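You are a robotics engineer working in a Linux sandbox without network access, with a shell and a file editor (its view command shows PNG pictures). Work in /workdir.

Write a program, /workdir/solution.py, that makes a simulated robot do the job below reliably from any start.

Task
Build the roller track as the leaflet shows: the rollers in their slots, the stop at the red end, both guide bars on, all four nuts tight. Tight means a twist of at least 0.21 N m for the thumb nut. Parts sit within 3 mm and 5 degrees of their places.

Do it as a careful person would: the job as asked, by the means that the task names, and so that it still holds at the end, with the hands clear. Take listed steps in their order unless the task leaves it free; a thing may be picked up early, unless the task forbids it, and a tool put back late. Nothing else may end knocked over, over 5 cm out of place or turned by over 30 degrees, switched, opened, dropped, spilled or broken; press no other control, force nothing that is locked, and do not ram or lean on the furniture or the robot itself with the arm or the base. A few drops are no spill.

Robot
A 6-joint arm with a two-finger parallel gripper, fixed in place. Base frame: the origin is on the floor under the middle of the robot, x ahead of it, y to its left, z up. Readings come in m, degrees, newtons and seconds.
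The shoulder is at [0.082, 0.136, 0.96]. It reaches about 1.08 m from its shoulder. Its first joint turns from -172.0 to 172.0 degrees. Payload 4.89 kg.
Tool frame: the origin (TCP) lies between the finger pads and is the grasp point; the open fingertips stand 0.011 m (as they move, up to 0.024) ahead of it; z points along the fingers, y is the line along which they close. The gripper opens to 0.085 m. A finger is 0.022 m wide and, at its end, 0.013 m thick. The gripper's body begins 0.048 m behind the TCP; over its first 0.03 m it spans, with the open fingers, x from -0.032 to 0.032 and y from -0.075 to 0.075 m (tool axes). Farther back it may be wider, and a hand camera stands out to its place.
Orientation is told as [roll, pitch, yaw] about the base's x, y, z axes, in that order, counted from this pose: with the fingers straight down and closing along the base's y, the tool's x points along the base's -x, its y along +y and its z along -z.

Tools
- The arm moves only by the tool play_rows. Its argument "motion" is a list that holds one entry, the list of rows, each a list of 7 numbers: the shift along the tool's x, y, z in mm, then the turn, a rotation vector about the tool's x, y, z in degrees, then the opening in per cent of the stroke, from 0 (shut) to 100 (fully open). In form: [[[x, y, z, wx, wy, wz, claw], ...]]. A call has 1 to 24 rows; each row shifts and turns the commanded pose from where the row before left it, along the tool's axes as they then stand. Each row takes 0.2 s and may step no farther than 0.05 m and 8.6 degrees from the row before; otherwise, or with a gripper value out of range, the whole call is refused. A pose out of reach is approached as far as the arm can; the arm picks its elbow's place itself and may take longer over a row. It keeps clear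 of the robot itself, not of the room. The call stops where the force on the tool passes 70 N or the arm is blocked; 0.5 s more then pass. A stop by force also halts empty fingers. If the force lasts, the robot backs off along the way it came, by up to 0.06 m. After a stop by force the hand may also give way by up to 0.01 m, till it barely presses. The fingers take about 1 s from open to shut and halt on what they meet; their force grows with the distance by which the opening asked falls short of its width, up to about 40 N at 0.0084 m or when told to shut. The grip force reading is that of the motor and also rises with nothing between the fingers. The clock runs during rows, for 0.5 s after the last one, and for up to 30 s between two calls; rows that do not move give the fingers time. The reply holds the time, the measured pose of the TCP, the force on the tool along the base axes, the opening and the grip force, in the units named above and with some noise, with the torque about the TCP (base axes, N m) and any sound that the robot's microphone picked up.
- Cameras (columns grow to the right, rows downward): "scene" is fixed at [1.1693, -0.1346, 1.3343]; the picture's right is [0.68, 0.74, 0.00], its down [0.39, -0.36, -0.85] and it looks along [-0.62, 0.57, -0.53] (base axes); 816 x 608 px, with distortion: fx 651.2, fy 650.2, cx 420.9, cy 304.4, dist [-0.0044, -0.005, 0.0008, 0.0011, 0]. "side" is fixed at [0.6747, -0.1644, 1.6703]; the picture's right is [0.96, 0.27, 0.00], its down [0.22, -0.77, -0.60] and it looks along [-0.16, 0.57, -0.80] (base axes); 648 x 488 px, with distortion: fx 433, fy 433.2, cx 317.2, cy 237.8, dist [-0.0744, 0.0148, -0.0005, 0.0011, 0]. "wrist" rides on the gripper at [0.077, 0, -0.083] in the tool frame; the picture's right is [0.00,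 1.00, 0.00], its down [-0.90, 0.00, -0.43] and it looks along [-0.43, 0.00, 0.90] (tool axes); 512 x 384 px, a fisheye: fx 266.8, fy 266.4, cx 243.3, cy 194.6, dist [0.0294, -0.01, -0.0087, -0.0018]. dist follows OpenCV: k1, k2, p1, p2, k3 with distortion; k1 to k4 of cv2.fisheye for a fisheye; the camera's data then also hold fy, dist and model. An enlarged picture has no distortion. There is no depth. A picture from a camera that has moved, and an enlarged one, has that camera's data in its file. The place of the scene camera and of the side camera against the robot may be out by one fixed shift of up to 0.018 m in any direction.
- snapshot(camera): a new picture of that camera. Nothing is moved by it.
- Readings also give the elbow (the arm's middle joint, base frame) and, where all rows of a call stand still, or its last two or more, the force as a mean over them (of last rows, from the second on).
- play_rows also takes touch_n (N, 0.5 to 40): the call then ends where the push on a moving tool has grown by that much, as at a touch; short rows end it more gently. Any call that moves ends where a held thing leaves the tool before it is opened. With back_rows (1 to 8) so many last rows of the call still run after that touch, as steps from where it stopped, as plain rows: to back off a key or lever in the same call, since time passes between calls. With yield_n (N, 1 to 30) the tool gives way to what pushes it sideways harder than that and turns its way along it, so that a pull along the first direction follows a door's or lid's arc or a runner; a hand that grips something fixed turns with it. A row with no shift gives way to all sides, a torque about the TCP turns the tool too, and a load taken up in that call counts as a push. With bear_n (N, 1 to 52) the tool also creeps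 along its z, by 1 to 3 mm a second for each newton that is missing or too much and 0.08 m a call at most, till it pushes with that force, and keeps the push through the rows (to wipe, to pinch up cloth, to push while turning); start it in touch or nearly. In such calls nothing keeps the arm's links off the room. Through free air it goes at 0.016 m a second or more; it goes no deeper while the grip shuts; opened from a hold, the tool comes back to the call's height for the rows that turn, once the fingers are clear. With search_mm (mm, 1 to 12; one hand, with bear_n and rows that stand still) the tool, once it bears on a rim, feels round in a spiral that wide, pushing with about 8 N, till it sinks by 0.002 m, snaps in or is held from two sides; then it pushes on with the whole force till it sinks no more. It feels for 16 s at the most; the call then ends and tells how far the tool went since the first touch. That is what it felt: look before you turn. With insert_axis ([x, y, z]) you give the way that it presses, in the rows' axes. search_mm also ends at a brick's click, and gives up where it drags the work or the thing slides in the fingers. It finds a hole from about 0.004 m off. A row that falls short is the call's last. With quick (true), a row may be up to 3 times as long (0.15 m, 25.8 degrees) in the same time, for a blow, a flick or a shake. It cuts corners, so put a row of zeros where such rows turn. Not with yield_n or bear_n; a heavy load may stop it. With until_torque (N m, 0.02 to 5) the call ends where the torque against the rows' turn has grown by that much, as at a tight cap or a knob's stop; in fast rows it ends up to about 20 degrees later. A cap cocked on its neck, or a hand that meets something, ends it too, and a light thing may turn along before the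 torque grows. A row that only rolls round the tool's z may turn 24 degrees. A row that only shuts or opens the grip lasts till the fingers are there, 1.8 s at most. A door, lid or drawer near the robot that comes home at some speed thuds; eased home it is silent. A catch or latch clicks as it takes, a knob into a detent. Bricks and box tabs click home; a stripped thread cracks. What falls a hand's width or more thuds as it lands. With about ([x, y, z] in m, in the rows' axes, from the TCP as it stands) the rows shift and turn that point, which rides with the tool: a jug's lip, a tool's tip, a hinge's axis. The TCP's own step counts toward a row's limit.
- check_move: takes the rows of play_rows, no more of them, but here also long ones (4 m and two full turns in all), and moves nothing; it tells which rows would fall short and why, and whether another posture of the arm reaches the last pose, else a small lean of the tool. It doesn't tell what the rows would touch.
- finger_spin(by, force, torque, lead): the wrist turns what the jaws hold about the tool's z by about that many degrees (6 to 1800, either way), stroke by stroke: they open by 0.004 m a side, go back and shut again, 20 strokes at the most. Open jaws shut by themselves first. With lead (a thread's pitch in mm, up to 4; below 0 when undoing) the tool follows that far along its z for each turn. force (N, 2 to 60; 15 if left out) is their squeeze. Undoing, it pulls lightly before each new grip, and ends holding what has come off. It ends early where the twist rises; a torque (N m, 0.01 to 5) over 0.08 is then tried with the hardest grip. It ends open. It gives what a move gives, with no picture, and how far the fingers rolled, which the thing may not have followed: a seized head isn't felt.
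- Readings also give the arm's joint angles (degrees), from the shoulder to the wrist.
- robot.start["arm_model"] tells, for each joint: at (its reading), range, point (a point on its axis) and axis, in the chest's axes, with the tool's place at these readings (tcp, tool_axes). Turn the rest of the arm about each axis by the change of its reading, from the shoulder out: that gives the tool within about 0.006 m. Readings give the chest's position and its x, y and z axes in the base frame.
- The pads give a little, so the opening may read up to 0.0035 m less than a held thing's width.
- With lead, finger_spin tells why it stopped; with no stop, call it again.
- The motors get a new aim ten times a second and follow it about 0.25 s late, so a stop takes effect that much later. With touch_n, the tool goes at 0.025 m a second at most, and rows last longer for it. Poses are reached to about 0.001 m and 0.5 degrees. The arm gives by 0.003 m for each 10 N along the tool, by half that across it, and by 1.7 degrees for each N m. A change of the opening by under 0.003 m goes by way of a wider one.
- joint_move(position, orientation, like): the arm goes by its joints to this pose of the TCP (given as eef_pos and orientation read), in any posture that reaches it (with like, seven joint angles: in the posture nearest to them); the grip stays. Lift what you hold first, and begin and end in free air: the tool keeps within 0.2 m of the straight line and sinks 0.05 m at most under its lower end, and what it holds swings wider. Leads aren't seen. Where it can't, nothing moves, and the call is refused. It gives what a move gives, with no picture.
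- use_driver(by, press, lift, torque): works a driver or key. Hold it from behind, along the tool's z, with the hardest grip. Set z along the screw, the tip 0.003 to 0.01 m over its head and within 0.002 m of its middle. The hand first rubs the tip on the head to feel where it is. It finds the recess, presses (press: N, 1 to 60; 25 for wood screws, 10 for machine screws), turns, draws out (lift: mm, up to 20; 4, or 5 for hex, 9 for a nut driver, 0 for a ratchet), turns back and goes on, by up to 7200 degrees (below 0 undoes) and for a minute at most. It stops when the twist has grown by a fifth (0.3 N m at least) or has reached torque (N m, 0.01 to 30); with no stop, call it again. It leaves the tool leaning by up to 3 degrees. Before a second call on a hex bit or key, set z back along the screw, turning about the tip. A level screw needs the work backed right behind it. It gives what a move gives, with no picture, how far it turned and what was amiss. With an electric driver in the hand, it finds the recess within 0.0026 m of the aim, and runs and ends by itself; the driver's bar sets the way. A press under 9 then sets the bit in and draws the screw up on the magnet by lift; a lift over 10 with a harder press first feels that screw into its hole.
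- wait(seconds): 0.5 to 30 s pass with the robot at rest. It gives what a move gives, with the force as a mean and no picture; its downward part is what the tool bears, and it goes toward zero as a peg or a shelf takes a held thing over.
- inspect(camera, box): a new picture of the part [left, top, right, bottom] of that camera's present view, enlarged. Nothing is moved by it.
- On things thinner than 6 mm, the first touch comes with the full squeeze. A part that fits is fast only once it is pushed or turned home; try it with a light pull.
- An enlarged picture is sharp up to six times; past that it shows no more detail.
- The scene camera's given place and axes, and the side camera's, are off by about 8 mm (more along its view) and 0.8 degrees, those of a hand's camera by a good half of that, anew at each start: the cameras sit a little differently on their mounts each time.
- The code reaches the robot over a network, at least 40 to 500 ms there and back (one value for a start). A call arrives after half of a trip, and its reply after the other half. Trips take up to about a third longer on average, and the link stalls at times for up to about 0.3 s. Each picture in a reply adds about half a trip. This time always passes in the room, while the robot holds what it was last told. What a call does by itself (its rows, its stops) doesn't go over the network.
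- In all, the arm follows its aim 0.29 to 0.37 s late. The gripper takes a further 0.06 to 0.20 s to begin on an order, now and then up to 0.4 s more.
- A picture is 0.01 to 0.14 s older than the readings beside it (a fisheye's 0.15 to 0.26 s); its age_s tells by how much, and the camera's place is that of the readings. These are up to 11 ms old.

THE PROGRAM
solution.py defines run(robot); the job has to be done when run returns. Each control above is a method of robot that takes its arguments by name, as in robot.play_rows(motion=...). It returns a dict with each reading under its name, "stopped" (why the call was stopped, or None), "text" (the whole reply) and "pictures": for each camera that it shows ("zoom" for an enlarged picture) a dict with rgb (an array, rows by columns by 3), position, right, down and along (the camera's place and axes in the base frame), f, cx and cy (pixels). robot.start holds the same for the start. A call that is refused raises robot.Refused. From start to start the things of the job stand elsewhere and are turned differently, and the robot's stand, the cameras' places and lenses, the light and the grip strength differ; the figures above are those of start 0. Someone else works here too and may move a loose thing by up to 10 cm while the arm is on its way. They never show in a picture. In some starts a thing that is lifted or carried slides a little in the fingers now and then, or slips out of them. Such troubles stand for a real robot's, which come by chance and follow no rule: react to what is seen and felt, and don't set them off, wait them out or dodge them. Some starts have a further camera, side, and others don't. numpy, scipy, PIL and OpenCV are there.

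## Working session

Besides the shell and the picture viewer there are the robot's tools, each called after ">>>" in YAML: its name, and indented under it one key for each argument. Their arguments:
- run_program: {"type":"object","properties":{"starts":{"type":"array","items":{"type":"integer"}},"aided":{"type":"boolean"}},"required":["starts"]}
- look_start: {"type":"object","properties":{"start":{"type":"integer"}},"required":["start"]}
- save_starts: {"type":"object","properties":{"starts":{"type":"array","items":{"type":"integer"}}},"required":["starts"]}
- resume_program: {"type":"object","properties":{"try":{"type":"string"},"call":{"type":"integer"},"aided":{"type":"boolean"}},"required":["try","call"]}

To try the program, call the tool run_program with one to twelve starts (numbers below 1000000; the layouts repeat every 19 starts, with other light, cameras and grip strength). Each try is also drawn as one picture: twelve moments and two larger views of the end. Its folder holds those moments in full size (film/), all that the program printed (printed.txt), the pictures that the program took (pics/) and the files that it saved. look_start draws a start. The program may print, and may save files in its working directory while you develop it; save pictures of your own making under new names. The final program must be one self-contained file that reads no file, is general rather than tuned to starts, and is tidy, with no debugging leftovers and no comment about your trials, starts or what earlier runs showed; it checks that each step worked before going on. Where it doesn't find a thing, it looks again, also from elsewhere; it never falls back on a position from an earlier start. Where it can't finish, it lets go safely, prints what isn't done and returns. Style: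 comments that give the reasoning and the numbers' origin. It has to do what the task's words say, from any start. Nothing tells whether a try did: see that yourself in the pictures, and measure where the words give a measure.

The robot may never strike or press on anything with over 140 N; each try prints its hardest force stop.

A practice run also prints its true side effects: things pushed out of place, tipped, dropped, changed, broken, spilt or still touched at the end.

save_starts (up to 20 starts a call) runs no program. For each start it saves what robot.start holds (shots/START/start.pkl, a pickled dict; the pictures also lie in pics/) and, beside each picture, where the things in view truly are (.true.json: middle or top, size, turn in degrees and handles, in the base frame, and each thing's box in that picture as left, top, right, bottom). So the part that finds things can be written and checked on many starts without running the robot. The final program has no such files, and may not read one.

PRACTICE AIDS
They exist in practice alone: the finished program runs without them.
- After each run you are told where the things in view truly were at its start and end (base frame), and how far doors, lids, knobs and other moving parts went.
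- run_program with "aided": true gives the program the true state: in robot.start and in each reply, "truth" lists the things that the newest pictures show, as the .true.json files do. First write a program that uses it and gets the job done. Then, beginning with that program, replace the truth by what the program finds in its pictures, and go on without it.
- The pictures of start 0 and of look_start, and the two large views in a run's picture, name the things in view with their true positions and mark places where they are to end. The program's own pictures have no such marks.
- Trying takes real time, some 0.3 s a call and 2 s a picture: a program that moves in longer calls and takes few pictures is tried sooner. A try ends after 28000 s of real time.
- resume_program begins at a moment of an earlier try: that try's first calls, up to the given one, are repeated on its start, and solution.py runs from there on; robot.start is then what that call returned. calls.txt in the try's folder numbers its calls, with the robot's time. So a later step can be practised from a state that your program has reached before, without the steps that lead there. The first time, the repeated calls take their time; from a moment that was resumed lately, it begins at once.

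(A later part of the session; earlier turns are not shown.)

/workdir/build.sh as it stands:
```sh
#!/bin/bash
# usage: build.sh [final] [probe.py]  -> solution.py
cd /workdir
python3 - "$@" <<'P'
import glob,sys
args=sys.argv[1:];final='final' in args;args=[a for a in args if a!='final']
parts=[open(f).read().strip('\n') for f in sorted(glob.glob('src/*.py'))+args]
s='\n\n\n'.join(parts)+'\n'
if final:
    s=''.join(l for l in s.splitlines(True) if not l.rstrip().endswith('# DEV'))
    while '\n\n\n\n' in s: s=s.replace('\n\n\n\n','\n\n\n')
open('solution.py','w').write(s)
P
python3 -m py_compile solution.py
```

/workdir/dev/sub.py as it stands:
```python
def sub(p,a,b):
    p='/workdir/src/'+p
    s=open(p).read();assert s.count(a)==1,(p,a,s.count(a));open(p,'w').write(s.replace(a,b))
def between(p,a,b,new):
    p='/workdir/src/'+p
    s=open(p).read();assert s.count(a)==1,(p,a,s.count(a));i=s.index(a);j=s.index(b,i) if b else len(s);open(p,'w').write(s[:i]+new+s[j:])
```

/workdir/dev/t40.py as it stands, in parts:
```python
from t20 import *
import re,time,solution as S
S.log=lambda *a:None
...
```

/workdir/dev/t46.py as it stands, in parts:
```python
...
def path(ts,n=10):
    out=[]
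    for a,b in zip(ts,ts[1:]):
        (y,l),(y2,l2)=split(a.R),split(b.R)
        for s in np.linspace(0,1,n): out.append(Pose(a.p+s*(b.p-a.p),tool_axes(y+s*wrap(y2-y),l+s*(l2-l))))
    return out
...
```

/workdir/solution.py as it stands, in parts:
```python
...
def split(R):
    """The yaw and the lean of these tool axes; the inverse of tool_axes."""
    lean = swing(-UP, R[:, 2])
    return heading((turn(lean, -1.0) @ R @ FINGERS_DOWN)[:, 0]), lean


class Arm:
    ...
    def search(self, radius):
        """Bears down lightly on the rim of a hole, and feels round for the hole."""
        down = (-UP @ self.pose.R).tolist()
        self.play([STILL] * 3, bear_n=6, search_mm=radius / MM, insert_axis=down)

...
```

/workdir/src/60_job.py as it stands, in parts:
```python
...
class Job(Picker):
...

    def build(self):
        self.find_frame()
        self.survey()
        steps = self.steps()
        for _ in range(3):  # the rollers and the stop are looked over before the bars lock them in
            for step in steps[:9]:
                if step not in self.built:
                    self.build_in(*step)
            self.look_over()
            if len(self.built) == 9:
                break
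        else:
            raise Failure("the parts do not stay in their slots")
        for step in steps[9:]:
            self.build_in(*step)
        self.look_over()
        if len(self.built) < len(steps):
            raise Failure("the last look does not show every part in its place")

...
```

>>> run_program:
  starts: [213,214,215,216,217,218,219,220]
  aided: false

```text
start 213: the program ran to its end; ended at 1916 s after 937 calls; force stops 0; side effects: none; picture: runs/050_start213/film.png
truly, at the start (base frame, m): track roller middle [0.142, 0.779, 0.766], turned -59.0 degrees; track roller middle [0.171, 0.731, 0.766], turned -59.0 degrees; track roller middle [0.2, 0.683, 0.766], turned -59.0 degrees; track roller middle [0.228, 0.635, 0.766], turned -59.0 degrees; track roller middle [0.6, 0.267, 0.766], turned -45.0 degrees; track roller middle [0.64, 0.227, 0.766], turned -45.0 degrees; track roller middle [0.679, 0.188, 0.766], turned -45.0 degrees; track roller middle [0.719, 0.149, 0.766], turned -45.0 degrees; end stop middle [0.323, 0.849, 0.761], turned 30.0 degrees; guide bar middle [0.649, 0.607, 0.748], turned 138.0 degrees; guide bar middle [0.52, 0.565, 0.748], turned -43.0 degrees; thumb nut middle [0.732, 0.411, 0.749], turned -50.0 degrees; thumb nut middle [0.736, 0.345, 0.749], turned -146.0 degrees; thumb nut middle [0.653, 0.513, 0.749], turned -176.0 degrees; thumb nut middle [0.842, 0.506, 0.749], turned 163.0 degrees; roller holder middle [0.659, 0.208, 0.755], turned -45.0 degrees
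truly, at the end (base frame, m): track roller middle [0.294, 0.604, 0.776], turned -45.0 degrees; track roller middle [0.326, 0.573, 0.776], turned -45.0 degrees; track roller middle [0.358, 0.541, 0.776], turned -45.0 degrees; track roller middle [0.388, 0.508, 0.776], turned -45.0 degrees; track roller middle [0.42, 0.477, 0.776], turned -45.0 degrees; track roller middle [0.452, 0.445, 0.776], turned -45.0 degrees; track roller middle [0.484, 0.414, 0.776], turned -45.0 degrees; track roller middle [0.516, 0.382, 0.776], turned -45.0 degrees; end stop middle [0.549, 0.35, 0.793], turned -45.0 degrees; guide bar middle [0.356, 0.414, 0.793], turned 135.0 degrees; guide bar middle [0.486, 0.542, 0.793], turned -45.0 degrees; thumb nut middle [0.374, 0.653, 0.81], turned -109.0 degrees; thumb nut middle [0.468, 0.302, 0.81], turned 95.0 degrees; thumb nut middle [0.596, 0.43, 0.81], turned 131.0 degrees; thumb nut middle [0.245, 0.524, 0.81], turned 123.0 degrees; roller holder middle [0.659, 0.208, 0.755], turned -45.0 degrees
Beginning again with the roller: stopped in row 6: the held thing left the tool; the commanded pose is now the measured one
Beginning again with the thumb nut: it has slid, and its ring does not tell which way

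start 214: the program ran to its end; ended at 1779 s after 938 calls; force stops 0; side effects: none; picture: runs/050_start214/film.png
truly, at the start (base frame, m): track roller middle [0.039, 0.694, 0.752], turned 126.0 degrees; track roller middle [0.09, 0.596, 0.766], turned -45.0 degrees; track roller middle [0.129, 0.557, 0.766], turned -45.0 degrees; track roller middle [0.169, 0.517, 0.766], turned -45.0 degrees; track roller middle [0.573, 0.134, 0.766], turned -53.0 degrees; track roller middle [0.607, 0.089, 0.766], turned -53.0 degrees; track roller middle [0.641, 0.045, 0.766], turned -53.0 degrees; track roller middle [0.674, 0.0, 0.766], turned -53.0 degrees; end stop middle [0.273, 0.806, 0.761], turned 167.0 degrees; guide bar middle [0.449, 0.553, 0.748], turned -44.0 degrees; guide bar middle [0.421, 0.462, 0.748], turned -45.0 degrees; thumb nut middle [0.708, 0.3, 0.749], turned -27.0 degrees; thumb nut middle [0.728, 0.183, 0.749], turned -90.0 degrees; thumb nut middle [0.632, 0.37, 0.749], turned -68.0 degrees; thumb nut middle [0.777, 0.248, 0.749], turned -88.0 degrees; leaflet middle [0.56, 0.662, 0.873], turned -50.0 degrees
truly, at the end (base frame, m): track roller middle [0.221, 0.463, 0.776], turned 135.0 degrees; track roller middle [0.254, 0.431, 0.776], turned -45.0 degrees; track roller middle [0.286, 0.4, 0.776], turned -45.0 degrees; track roller middle [0.317, 0.368, 0.776], turned -45.0 degrees; track roller middle [0.349, 0.336, 0.776], turned -45.0 degrees; track roller middle [0.38, 0.303, 0.776], turned -45.0 degrees; track roller middle [0.413, 0.272, 0.776], turned -45.0 degrees; track roller middle [0.445, 0.241, 0.776], turned -45.0 degrees; end stop middle [0.477, 0.209, 0.793], turned 135.0 degrees; guide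 bar middle [0.285, 0.272, 0.793], turned -45.0 degrees; guide bar middle [0.415, 0.401, 0.793], turned -45.0 degrees; thumb nut middle [0.303, 0.512, 0.81], turned -61.0 degrees; thumb nut middle [0.397, 0.16, 0.81], turned -108.0 degrees; thumb nut middle [0.526, 0.289, 0.81], turned -99.0 degrees; thumb nut middle [0.174, 0.383, 0.81], turned -122.0 degrees; roller holder middle [0.624, 0.067, 0.755], turned -53.0 degrees
Beginning again with the thumb nut: it has slid, and its ring does not tell which way

start 215: the program ran to its end; ended at 1807 s after 949 calls; force stops 0; side effects: none; picture: runs/050_start215/film.png
truly, at the start (base frame, m): track roller middle [0.059, 0.68, 0.766], turned -33.0 degrees; track roller middle [0.106, 0.649, 0.766], turned -33.0 degrees; track roller middle [0.153, 0.618, 0.766], turned -33.0 degrees; track roller middle [0.258, 0.552, 0.752], turned -47.0 degrees; track roller middle [0.547, 0.191, 0.766], turned -41.0 degrees; track roller middle [0.589, 0.154, 0.766], turned -41.0 degrees; track roller middle [0.631, 0.117, 0.766], turned -41.0 degrees; track roller middle [0.759, 0.063, 0.752], turned 125.0 degrees; end stop middle [0.291, 0.75, 0.761], turned 36.0 degrees; guide bar middle [0.567, 0.492, 0.748], turned -42.0 degrees; guide bar middle [0.498, 0.455, 0.748], turned -48.0 degrees; thumb nut middle [0.664, 0.274, 0.749], turned -139.0 degrees; thumb nut middle [0.75, 0.229, 0.749], turned -130.0 degrees; thumb nut middle [0.795, 0.278, 0.749], turned -94.0 degrees; thumb nut middle [0.744, 0.326, 0.749], turned -151.0 degrees; roller holder middle [0.61, 0.135, 0.755], turned -41.0 degrees
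truly, at the end (base frame, m): track roller middle [0.258, 0.498, 0.776], turned -45.0 degrees; track roller middle [0.289, 0.466, 0.776], turned -45.0 degrees; track roller middle [0.322, 0.435, 0.776], turned 135.0 degrees; track roller middle [0.353, 0.402, 0.776], turned -45.0 degrees; track roller middle [0.385, 0.371, 0.776], turned -45.0 degrees; track roller middle [0.416, 0.338, 0.776], turned -45.0 degrees; track roller middle [0.449, 0.307, 0.776], turned -45.0 degrees; track roller middle [0.48, 0.275, 0.776], turned 135.0 degrees; end stop middle [0.513, 0.243, 0.793], turned -45.0 degrees; guide bar middle [0.321, 0.307, 0.793], turned -45.0 degrees; guide bar middle [0.449, 0.435, 0.793], turned -45.0 degrees; thumb nut middle [0.561, 0.324, 0.81], turned 138.0 degrees; thumb nut middle [0.432, 0.196, 0.81], turned 116.0 degrees; thumb nut middle [0.21, 0.418, 0.81], turned -136.0 degrees; thumb nut middle [0.338, 0.547, 0.81], turned 171.0 degrees; roller holder middle [0.61, 0.135, 0.755], turned -41.0 degrees
Beginning again with the roller: stopped in row 11: the held thing left the tool; the commanded pose is now the measured one
Beginning again with the thumb nut: stopped in row 10: the held thing left the tool; the commanded pose is now the measured one

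start 216: the program ran to its end; ended at 1615 s after 857 calls; force stops 0; side effects: none; picture: runs/050_start216/film.png
truly, at the start (base frame, m): track roller middle [0.081, 0.815, 0.766], turned -45.0 degrees; track roller middle [0.121, 0.776, 0.766], turned -45.0 degrees; track roller middle [0.16, 0.736, 0.766], turned -45.0 degrees; track roller middle [0.2, 0.697, 0.766], turned -45.0 degrees; track roller middle [0.54, 0.286, 0.766], turned -43.0 degrees; track roller middle [0.581, 0.247, 0.766], turned -43.0 degrees; track roller middle [0.622, 0.209, 0.766], turned -43.0 degrees; track roller middle [0.663, 0.171, 0.766], turned -43.0 degrees; end stop middle [0.291, 0.943, 0.761], turned -59.0 degrees; guide bar middle [0.538, 0.574, 0.748], turned -44.0 degrees; guide bar middle [0.442, 0.566, 0.748], turned -49.0 degrees; thumb nut middle [0.614, 0.405, 0.749], turned -136.0 degrees; thumb nut middle [0.727, 0.365, 0.749], turned 14.0 degrees; thumb nut middle [0.758, 0.556, 0.749], turned -149.0 degrees; thumb nut middle [0.797, 0.304, 0.749], turned -1.0 degrees; roller holder middle [0.602, 0.228, 0.755], turned -43.0 degrees
truly, at the end (base frame, m): track roller middle [0.222, 0.604, 0.776], turned -45.0 degrees; track roller middle [0.254, 0.573, 0.776], turned -45.0 degrees; track roller middle [0.286, 0.541, 0.776], turned -45.0 degrees; track roller middle [0.317, 0.509, 0.776], turned -45.0 degrees; track roller middle [0.349, 0.477, 0.776], turned -45.0 degrees; track roller middle [0.381, 0.445, 0.776], turned -45.0 degrees; track roller middle [0.413, 0.414, 0.776], turned -45.0 degrees; track roller middle [0.445, 0.382, 0.776], turned -45.0 degrees; end stop middle [0.477, 0.35, 0.793], turned -45.0 degrees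; guide bar middle [0.285, 0.414, 0.793], turned -45.0 degrees; guide bar middle [0.415, 0.542, 0.793], turned -45.0 degrees; thumb nut middle [0.526, 0.43, 0.81], turned -170.0 degrees; thumb nut middle [0.397, 0.302, 0.81], turned -96.0 degrees; thumb nut middle [0.303, 0.653, 0.81], turned 175.0 degrees; thumb nut middle [0.174, 0.524, 0.81], turned -39.0 degrees; roller holder middle [0.602, 0.228, 0.755], turned -43.0 degrees

start 217: the program ran to its end; ended at 1887 s after 993 calls; force stops 0; side effects: none; picture: runs/050_start217/film.png
truly, at the start (base frame, m): track roller middle [0.088, 0.68, 0.766], turned -48.0 degrees; track roller middle [0.126, 0.638, 0.766], turned -48.0 degrees; track roller middle [0.163, 0.597, 0.766], turned -48.0 degrees; track roller middle [0.301, 0.484, 0.757], turned 5.0 degrees; track roller middle [0.538, 0.183, 0.766], turned -46.0 degrees; track roller middle [0.577, 0.143, 0.766], turned -46.0 degrees; track roller middle [0.616, 0.103, 0.766], turned -46.0 degrees; track roller middle [0.713, 0.055, 0.752], turned -57.0 degrees; end stop middle [0.393, 0.775, 0.761], turned -47.0 degrees; guide bar middle [0.521, 0.552, 0.748], turned -50.0 degrees; guide bar middle [0.461, 0.517, 0.748], turned -47.0 degrees; thumb nut middle [0.698, 0.26, 0.749], turned 135.0 degrees; thumb nut middle [0.759, 0.358, 0.749], turned 126.0 degrees; thumb nut middle [0.651, 0.335, 0.749], turned -112.0 degrees; thumb nut middle [0.84, 0.235, 0.749], turned 42.0 degrees; roller holder middle [0.145, 0.617, 0.755], turned -48.0 degrees
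truly, at the end (base frame, m): track roller middle [0.258, 0.498, 0.776], turned -45.0 degrees; track roller middle [0.289, 0.466, 0.776], turned -45.0 degrees; track roller middle [0.321, 0.435, 0.776], turned -45.0 degrees; track roller middle [0.354, 0.403, 0.776], turned -45.0 degrees; track roller middle [0.385, 0.371, 0.776], turned -45.0 degrees; track roller middle [0.417, 0.339, 0.776], turned -45.0 degrees; track roller middle [0.448, 0.307, 0.776], turned -45.0 degrees; track roller middle [0.481, 0.275, 0.776], turned 135.0 degrees; end stop middle [0.512, 0.244, 0.793], turned -45.0 degrees; guide bar middle [0.322, 0.306, 0.793], turned -45.0 degrees; guide bar middle [0.449, 0.436, 0.793], turned -45.0 degrees; thumb nut middle [0.432, 0.196, 0.81], turned 26.0 degrees; thumb nut middle [0.338, 0.547, 0.81], turned 89.0 degrees; thumb nut middle [0.561, 0.324, 0.81], turned -161.0 degrees; thumb nut middle [0.21, 0.418, 0.81], turned 0.0 degrees; roller holder middle [0.597, 0.123, 0.755], turned -46.0 degrees
Beginning again with the roller: stopped in row 6: the held thing left the tool; the commanded pose is now the measured one
Beginning again with the roller: stopped in row 6: the held thing left the tool; the commanded pose is now the measured one

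start 218: the program ran to its end; ended at 1816 s after 893 calls; force stops 0; side effects: none; picture: runs/050_start218/film.png
truly, at the start (base frame, m): track roller middle [0.219, 0.758, 0.766], turned -40.0 degrees; track roller middle [0.262, 0.722, 0.766], turned -40.0 degrees; track roller middle [0.305, 0.686, 0.766], turned -40.0 degrees; track roller middle [0.348, 0.65, 0.766], turned -40.0 degrees; track roller middle [0.702, 0.274, 0.766], turned -52.0 degrees; track roller middle [0.736, 0.229, 0.766], turned -52.0 degrees; track roller middle [0.77, 0.185, 0.766], turned -52.0 degrees; track roller middle [0.804, 0.141, 0.766], turned -52.0 degrees; end stop middle [0.446, 0.87, 0.761], turned 16.0 degrees; guide bar middle [0.651, 0.644, 0.748], turned -49.0 degrees; guide bar middle [0.629, 0.566, 0.748], turned -47.0 degrees; thumb nut middle [0.842, 0.425, 0.749], turned -112.0 degrees; thumb nut middle [0.897, 0.268, 0.749], turned -56.0 degrees; thumb nut middle [0.791, 0.397, 0.749], turned -42.0 degrees; thumb nut middle [0.931, 0.447, 0.749], turned -36.0 degrees; roller holder middle [0.283, 0.704, 0.755], turned -40.0 degrees
truly, at the end (base frame, m): track roller middle [0.398, 0.569, 0.776], turned -45.0 degrees; track roller middle [0.43, 0.537, 0.776], turned -45.0 degrees; track roller middle [0.463, 0.505, 0.776], turned -45.0 degrees; track roller middle [0.494, 0.473, 0.776], turned -45.0 degrees; track roller middle [0.526, 0.442, 0.776], turned -45.0 degrees; track roller middle [0.557, 0.41, 0.776], turned -45.0 degrees; track roller middle [0.59, 0.379, 0.776], turned -45.0 degrees; track roller middle [0.622, 0.347, 0.776], turned -45.0 degrees; end stop middle [0.654, 0.315, 0.793], turned -45.0 degrees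; guide bar middle [0.463, 0.379, 0.793], turned -45.0 degrees; guide bar middle [0.59, 0.507, 0.793], turned -45.0 degrees; thumb nut middle [0.574, 0.266, 0.81], turned 131.0 degrees; thumb nut middle [0.351, 0.489, 0.81], turned -101.0 degrees; thumb nut middle [0.702, 0.395, 0.81], turned -108.0 degrees; thumb nut middle [0.48, 0.618, 0.81], turned -78.0 degrees; roller holder middle [0.753, 0.207, 0.755], turned -52.0 degrees
Beginning again with the roller: stopped in row 6: the held thing left the tool; the commanded pose is now the measured one

start 219: the program ran to its end; ended at 2419 s after 1048 calls; force stops 0; side effects: none; picture: runs/050_start219/film.png
truly, at the start (base frame, m): track roller middle [0.115, 0.644, 0.766], turned -50.0 degrees; track roller middle [0.151, 0.601, 0.766], turned -50.0 degrees; track roller middle [0.187, 0.557, 0.766], turned -50.0 degrees; track roller middle [0.222, 0.514, 0.766], turned -50.0 degrees; track roller middle [0.604, 0.123, 0.766], turned -40.0 degrees; track roller middle [0.647, 0.086, 0.766], turned -40.0 degrees; track roller middle [0.69, 0.05, 0.766], turned -40.0 degrees; track roller middle [0.734, -0.049, 0.752], turned -31.0 degrees; end stop middle [0.274, 0.785, 0.761], turned 131.0 degrees; guide bar middle [0.61, 0.444, 0.748], turned -42.0 degrees; guide bar middle [0.487, 0.471, 0.748], turned -47.0 degrees; thumb nut middle [0.711, 0.249, 0.749], turned -108.0 degrees; thumb nut middle [0.788, 0.181, 0.749], turned 109.0 degrees; thumb nut middle [0.786, 0.401, 0.749], turned 9.0 degrees; thumb nut middle [0.857, 0.137, 0.749], turned 176.0 degrees; roller holder middle [0.169, 0.579, 0.755], turned -50.0 degrees
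truly, at the end (base frame, m): track roller middle [0.293, 0.462, 0.776], turned -45.0 degrees; track roller middle [0.325, 0.43, 0.776], turned -45.0 degrees; track roller middle [0.357, 0.398, 0.776], turned -45.0 degrees; track roller middle [0.388, 0.367, 0.776], turned -45.0 degrees; track roller middle [0.42, 0.335, 0.776], turned -45.0 degrees; track roller middle [0.452, 0.303, 0.776], turned -45.0 degrees; track roller middle [0.484, 0.271, 0.776], turned -45.0 degrees; track roller middle [0.516, 0.239, 0.776], turned -45.0 degrees; end stop middle [0.549, 0.209, 0.793], turned 135.0 degrees; guide bar middle [0.356, 0.271, 0.793], turned -45.0 degrees; guide bar middle [0.485, 0.4, 0.793], turned -45.0 degrees; thumb nut middle [0.596, 0.289, 0.81], turned -163.0 degrees; thumb nut middle [0.245, 0.383, 0.81], turned 71.0 degrees; thumb nut middle [0.374, 0.512, 0.81], turned -32.0 degrees; thumb nut middle [0.468, 0.16, 0.81], turned 62.0 degrees; roller holder middle [0.668, 0.068, 0.755], turned -40.0 degrees
Beginning again with the roller: stopped in row 6: the held thing left the tool; the commanded pose is now the measured one
Beginning again with the roller: stopped in row 13: the held thing left the tool; the commanded pose is now the measured one
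Beginning again with the guide bar: stopped in row 6: the held thing left the tool; the commanded pose is now the measured one
Beginning again with the guide bar: stopped in row 1: the held thing left the tool; the commanded pose is now the measured one

start 220: the program ran to its end; ended at 2113 s after 909 calls; force stops 0; side effects: none; picture: runs/050_start220/film.png
truly, at the start (base frame, m): track roller middle [0.031, 0.817, 0.752], turned -68.0 degrees; track roller middle [0.028, 0.661, 0.766], turned -48.0 degrees; track roller middle [0.066, 0.62, 0.766], turned -48.0 degrees; track roller middle [0.104, 0.579, 0.766], turned -48.0 degrees; track roller middle [0.457, 0.183, 0.766], turned -44.0 degrees; track roller middle [0.498, 0.144, 0.766], turned -44.0 degrees; track roller middle [0.538, 0.105, 0.766], turned -44.0 degrees; track roller middle [0.675, 0.132, 0.752], turned 161.0 degrees; end stop middle [0.258, 0.832, 0.761], turned -80.0 degrees; guide bar middle [0.416, 0.586, 0.748], turned -45.0 degrees; guide bar middle [0.35, 0.576, 0.748], turned -46.0 degrees; thumb nut middle [0.551, 0.334, 0.749], turned -152.0 degrees; thumb nut middle [0.509, 0.31, 0.749], turned -44.0 degrees; thumb nut middle [0.65, 0.26, 0.749], turned 85.0 degrees; thumb nut middle [0.736, 0.313, 0.749], turned 140.0 degrees; roller holder middle [0.047, 0.641, 0.755], turned -48.0 degrees
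truly, at the end (base frame, m): track roller middle [0.151, 0.534, 0.776], turned -45.0 degrees; track roller middle [0.183, 0.501, 0.776], turned -45.0 degrees; track roller middle [0.215, 0.471, 0.776], turned -45.0 degrees; track roller middle [0.246, 0.438, 0.776], turned -45.0 degrees; track roller middle [0.279, 0.406, 0.776], turned 135.0 degrees; track roller middle [0.31, 0.374, 0.776], turned -45.0 degrees; track roller middle [0.342, 0.342, 0.776], turned -45.0 degrees; track roller middle [0.375, 0.312, 0.776], turned 135.0 degrees; end stop middle [0.406, 0.28, 0.793], turned -45.0 degrees; guide bar middle [0.215, 0.343, 0.793], turned -45.0 degrees; guide bar middle [0.343, 0.471, 0.793], turned -45.0 degrees; thumb nut middle [0.326, 0.231, 0.81], turned 95.0 degrees; thumb nut middle [0.455, 0.36, 0.81], turned -130.0 degrees; thumb nut middle [0.232, 0.582, 0.81], turned 47.0 degrees; thumb nut middle [0.104, 0.454, 0.81], turned 102.0 degrees; roller holder middle [0.518, 0.125, 0.755], turned -44.0 degrees
Beginning again with the roller: stopped in row 6: the held thing left the tool; the commanded pose is now the measured one
```

```bash
cd /workdir; cp solution.py dev/sol_050.py; ls runs/050_start213 runs/050_start213/film; dev/lg.sh runs/050_*
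```

```text
runs/050_start213:
calls.txt
film
film.png
log.txt
pics
printed.txt
solution.py
state.pkl

runs/050_start213/film:
00_0s.png
01_52s.png
02_113s.png
03_176s.png
04_276s.png
05_430s.png
06_703s.png
07_866s.png
08_1068s.png
09_1316s.png
10_1623s.png
11_1916s.png
== runs/050_start213 built 15 top/turns/past 78.9/31/? 79.0/39/? 78.9/31/? 79.0/39/? grip 40.1
agree 0.59 | #1 survey [8 2 2 4]  | #7 MISHAP stopped in row 6: the held thing left the tool; th [388.0 -21.6 98.5] [-179.8 -0.1 -89.6] 0.0 431.9 | #7 survey [2 2 2 4]  | #11 drag [-1.12 32.98 0. ] [-0.5 33.15 -0.2 ] [-1.2 | #14 near None grasp [0.0 0.0 18.4] [-180.0 0.0 -135.0] 40.0 t0 | #14 in hand [2.5 0.1 18.4] [179.9 0.1 -134.8] 27.6 was [0.3 0.0 18.4 179.9 0.1] | #14 MISHAP it has slid and its ring does not tell which way [-157.6 92.3 123.3] [179.9 0.2 -89.8] 27.6 1349.4 | #14 SET DOWN [-163.0 169.1 9.0] [0.0 0.0 90.0] [-163.0 169.4 27.4] [-180.0 0.0 -90.0] | #14 survey [0 0 0 2] 
== runs/050_start214 built 15 top/turns/past 78.8/32/? 78.9/47+10/? 78.9/47+24/? 78.9/47+23/? grip 19.4
agree 0.63 | #1 survey [9 1 2 5]  | #11 drag [-0.12 28. 0. ] [-0.38 28. -0.17] [-2.6 | #13 in hand [-2.7 -0.1 18.6] [179.9 -0.1 -135.1] 26.8 was [0.4 0.0 18.6 179.9 -0.1] | #13 MISHAP it has slid and its ring does not tell which way [158.2 -91.3 124.4] [179.8 0.0 -164.9] 26.8 939.6 | #13 SET DOWN [266.7 140.0 9.0] [0.0 0.0 180.0] [266.3 140.0 27.6] [180.0 0.1 -0.0] | #13 survey [0 0 0 4] 
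== runs/050_start215 built 15 top/turns/past 79.0/24/? 78.9/20/? 78.7/22/? 79.0/29/? grip 35.6
agree 0.59 | #1 survey [8 1 2 4]  | #1 seat [0.39 -0.14 7.34] | #1 search [0.25 0.28 1.14] | #2 MISHAP stopped in row 11: the held thing left the tool; t [-89.4 3.3 142.2] [-180.0 0.3 -90.2] 0.0 171.4 | #2 survey [7 1 2 4]  | #6 seat [-0.23 -0.35 2.1] | #7 seat [0.38 -0.46 8.17] | #7 search [0.24 -0.04 -0.03] | #9 seat [0.33 0.09 4.24] | #9 search [0.11 -0.12 0.74] | #11 drag [ 1.2 22.97 0. ] [ 1.98 23.45 -0.33] [-2.3 | #13 seat [0.34 0.16 5.9] | #13 search [0.05 0.86 -0.4] | #14 MISHAP stopped in row 10: the held thing left the tool; t [176.0 122.8 152.3] [-179.6 0.0 -89.9] 0.1 1257.3 | #14 survey [0 0 0 2]  | #14 seat [-0.6 -0.51 6.9] | #14 search [-0.31 1.19 -0.2]
== runs/050_start216 built 15 top/turns/past 79.0/37/? 78.9/47+0/? 78.9/26/? 79.0/33/? grip 26.3
agree 0.70 | #1 survey [8 1 2 4]  | #11 drag [ 2.92 37.89 0. ] [ 3.37 37.93 -0.09] [-2.7 | #13 seat [0.03 -0.35 6.4] | #13 search [0.67 -0.14 0.4]
== runs/050_start217 built 15 top/turns/past 78.9/32/? 78.9/48+26/? 79.0/22/? 78.9/47+24/? grip 23.5
agree 0.66 | #1 survey [8 1 2 4]  | #1 in hand [3.4 -0.0 17.7] [-180.0 0.7 -180.0] 24.5 was [0.9 -0.0 16.8 -180.0 0.1] | #3 seat [-0.24 -0.47 2.86] | #4 MISHAP stopped in row 6: the held thing left the tool; th [-428.6 8.5 96.5] [-180.0 0.4 -92.9] 0.1 261.8 | #4 survey [5 1 2 4]  | #6 MISHAP stopped in row 6: the held thing left the tool; th [295.7 -25.9 100.2] [-179.9 -0.2 -91.0] 0.0 425.8 | #6 survey [4 1 2 4]  | #8 near None grasp [40.0 0.0 16.5] [180.0 0.0 -0.0] 31.0 t0 | #11 seat [1.11 -0.18 14.49] | #11 search [-0.45 -0.04 1.79]
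== runs/050_start218 built 15 top/turns/past 79.0/29/? 79.1/29/? 79.1/30/? 78.8/23/? grip 39.7
agree 0.65 | #1 survey [8 2 2 5]  | #1 seat [0.39 -0.59 2.13] | #3 seat [0.23 -0.26 2.7] | #5 seat [0.36 -0.52 5.39] | #5 search [0.36 0.33 0.69] | #6 MISHAP stopped in row 6: the held thing left the tool; th [297.9 -2.0 97.3] [-179.9 -0.2 -97.2] 0.2 378.3 | #6 survey [3 2 2 4]  | #6 seat [-0.37 0.71 9.26] | #6 search [0.19 -0.7 1.16] | #11 seat [0.14 -0.76 4.93] | #11 search [0.21 0.02 0.53] | #12 seat [0.2 1.25 6.5] | #12 search [1.4 0.19 -0.6] | #14 seat [0.25 0.64 5.8] | #14 search [0.74 0.57 -0.1] | #15 seat [0.3 -0.5 5.5] | #15 search [0.44 1.62 -1.3]
== runs/050_start219 built 15 top/turns/past 78.8/25/? 78.8/40/? 78.7/46/? 78.9/31/? grip 34.1
agree 0.62 | #1 survey [9 1 2 4]  | #3 MISHAP stopped in row 6: the held thing left the tool; th [-378.3 -1.1 97.3] [179.6 -0.4 -95.4] 0.1 258.2 | #3 survey [6 2 2 4]  | #6 seat [-0.28 0.11 7.48] | #6 search [-0.14 -0.04 1.38] | #7 MISHAP stopped in row 13: the held thing left the tool; t [91.2 -0.8 146.8] [-179.3 0.5 -90.0] 0.0 573.9 | #7 survey [2 1 2 4]  | #7 in hand [-22.0 -0.1 21.0] [-180.0 0.2 179.9] 24.7 was [-19.9 -0.0 19.1 180.0 -0.4] | #7 seat [-0.12 0.63 7.05] | #7 search [-0.26 0.2 1.55] | #7 sits roller [0.5 0.6 -3.9] [0.0 -2.0 -0.1] | #8 take [0.6 -0.27 -0.33] | #10 MISHAP stopped in row 6: the held thing left the tool; th [-10.0 206.7 83.0] [-179.9 -0.3 -176.9] 0.0 856.4 | #10 survey [0 0 2 4]  | #11 drag [ 0.87 27.99 0. ] [ 0.95 27.51 -0.3 ] [-2.1 | #11 MISHAP stopped in row 1: the held thing left the tool; th [-115.5 170.7 81.7] [179.9 0.1 179.2] 0.0 1060.8 | #11 survey [0 0 1 4]  | #11 seat [-0.26 -0.3 24.21] | #11 search [-0.11 0.69 0.61] | #12 seat [-0.04 0.44 6.5] | #12 search [-0.89 0.58 0.3] | #13 empty 0.1 |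 #14 seat [0.65 0.17 6.9] | #14 search [-0.7 1.23 -0.4] | #15 survey [0 0 0 1]  | #15 seat [-0.08 -0.62 7.2] | #15 search [-1.0 1.01 0.3]
== runs/050_start220 built 15 top/turns/past 78.9/23/? 79.0/37/? 78.9/26/? 78.9/30/? grip 38.0
agree 0.68 | #1 survey [9 1 2 4]  | #3 MISHAP stopped in row 6: the held thing left the tool; th [-356.8 4.0 97.3] [179.6 0.0 -92.9] 0.1 260.4 | #3 survey [7 1 2 4]  | #8 sits roller [-0.9 0.4 -4.2] [-0.0 2.3 -0.1] | #9 seat [-0.2 -1.18 13.7] | #9 search [0.3 1.16 0.9] | #13 seat [0.24 0.03 5.8] | #13 search [0.52 0.74 -0.3] | #15 seat [0.43 -0.88 6.9] | #15 search [0.22 0.6 -0.1]
```

View /workdir/runs/050_start219/film.png

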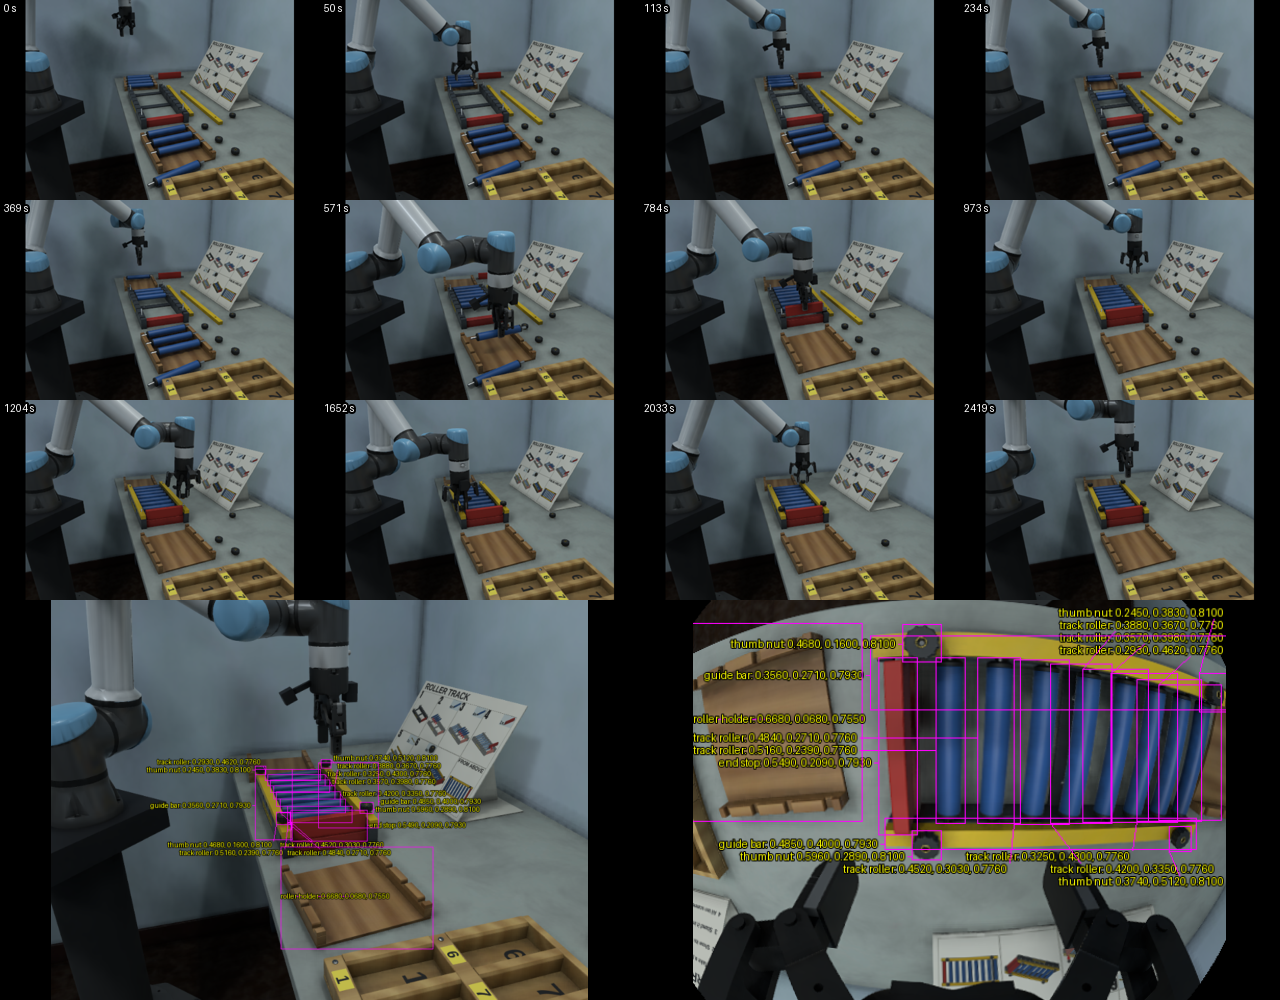

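```bash
cd /workdir && python3 - <<'P'
import re
s=open('build.sh').read()
if 'import re' not in s:
    s=s.replace("import glob,sys","import glob,sys\nimport re").replace("open('solution.py','w')","    s=re.sub(r'\\n\\n\\n(?= )','\\n\\n',s)\nopen('solution.py','w')")
    open('build.sh','w').write(s)
P
./build.sh final && python3 - <<'P'
import ast,re
src=open('/workdir/solution.py').read();t=ast.parse(src)
for fn in ast.walk(t):
    if isinstance(fn,ast.FunctionDef):
        st={n.id for n in ast.walk(fn) if isinstance(n,ast.Name) and isinstance(n.ctx,ast.Store)}|{a.arg for a in fn.args.args}
        ld={n.id for n in ast.walk(fn) if isinstance(n,ast.Name) and isinstance(n.ctx,ast.Load)}
        u=st-ld-{'_','self'}
        if u: print('unused in',fn.name,u)
        if not ast.get_docstring(fn) and fn.end_lineno-fn.lineno>6: print('no doc',fn.name,fn.end_lineno-fn.lineno)
print('double blank in class',len(re.findall(r'\n\n\n ',src)),'triple',src.count('\n\n\n\n'))
print([l for l in src.split('\n') if re.search(r'open\(|pickle|truth|log\(|print\(|show\(',l) and 'np.log' not in l])
print(max(map(len,src.split('\n'))),len(src.split('\n')))
P
python3 dev/unused.py; grep -n -B3 -A1 "^# -----" solution.py | head -70
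```

```text
no doc __init__ 11
no doc __init__ 15
no doc misses 8
no doc __init__ 7
no doc build 17
double blank in class 0 triple 0
['                print(f"Beginning again with the {kind.name}: {mishap}")', '        print(f"Not finished: {reason}. Still to be built in: {\', \'.join(missing)}.")']
106 1864
unused globals ['run']
unused attrs []
undefined set()
43-    """A step went wrong, and may be begun again."""
44-
45-
46:# ---------------------------------------------------------------------------- geometry
47-
--
145-    return np.roll(rings, 1 if axis == 0 else 0, axis=1)
146-
147-
148:# ---------------------------------------------------------------------------- the hand
149-
--
167-    return [body * [1, side, 1] * MM for body in (finger, knuckle, links, palm) for side in (-1, 1)]
168-
169-
170:# ---------------------------------------------------------------------------- pictures
171-
--
297-    return cv2.dilate(mask.astype(np.uint8), np.ones((2 * pixels + 1,) * 2, np.uint8)) > 0
298-
299-
300:# ---------------------------------------------------------------------------- the arm
301-
--
472-        return Pose(camera - R @ self.lens.p, R)
473-
474-
475:# ---------------------------------------------------------------------------- the parts
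476-
--
833-    return along < 1.2 * kind.half[0] and across < 1.6 * kind.half[1:].max()
834-
835-
836:# ---------------------------------------------------------------------------- the frame
837-
--
998-    return *unpack(x), np.sum(np.abs(misses(x, matches)) < 0.4) / sum(len(points) for points, *_ in edges)
999-
1000-
1001:# ---------------------------------------------------------------------------- what is in the way
1002-
--
1115-    return sorted(found, key=lambda grasp: grasp.cost)
1116-
1117-
1118:# ---------------------------------------------------------------------------- knowing the bench
1119-
--
1351-        return tops[filled.any(axis=1)]
1352-
1353-
1354:# ---------------------------------------------------------------------------- picking up
1355-
--
1654-                    return
1655-
1656-
1657:# ---------------------------------------------------------------------------- the job
1658-
```

```bash
cd /workdir && python3 - <<'P'
import sys
sys.path.insert(0,'dev')
from sub import *
sub('60_job.py','''    def build(self):
''','''    def build(self):
        """The whole job; it ends with the hand open, high over the finished track."""
''')
P
./build.sh final && cp solution.py dev/final_051.py
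```

```text
(no output)
```

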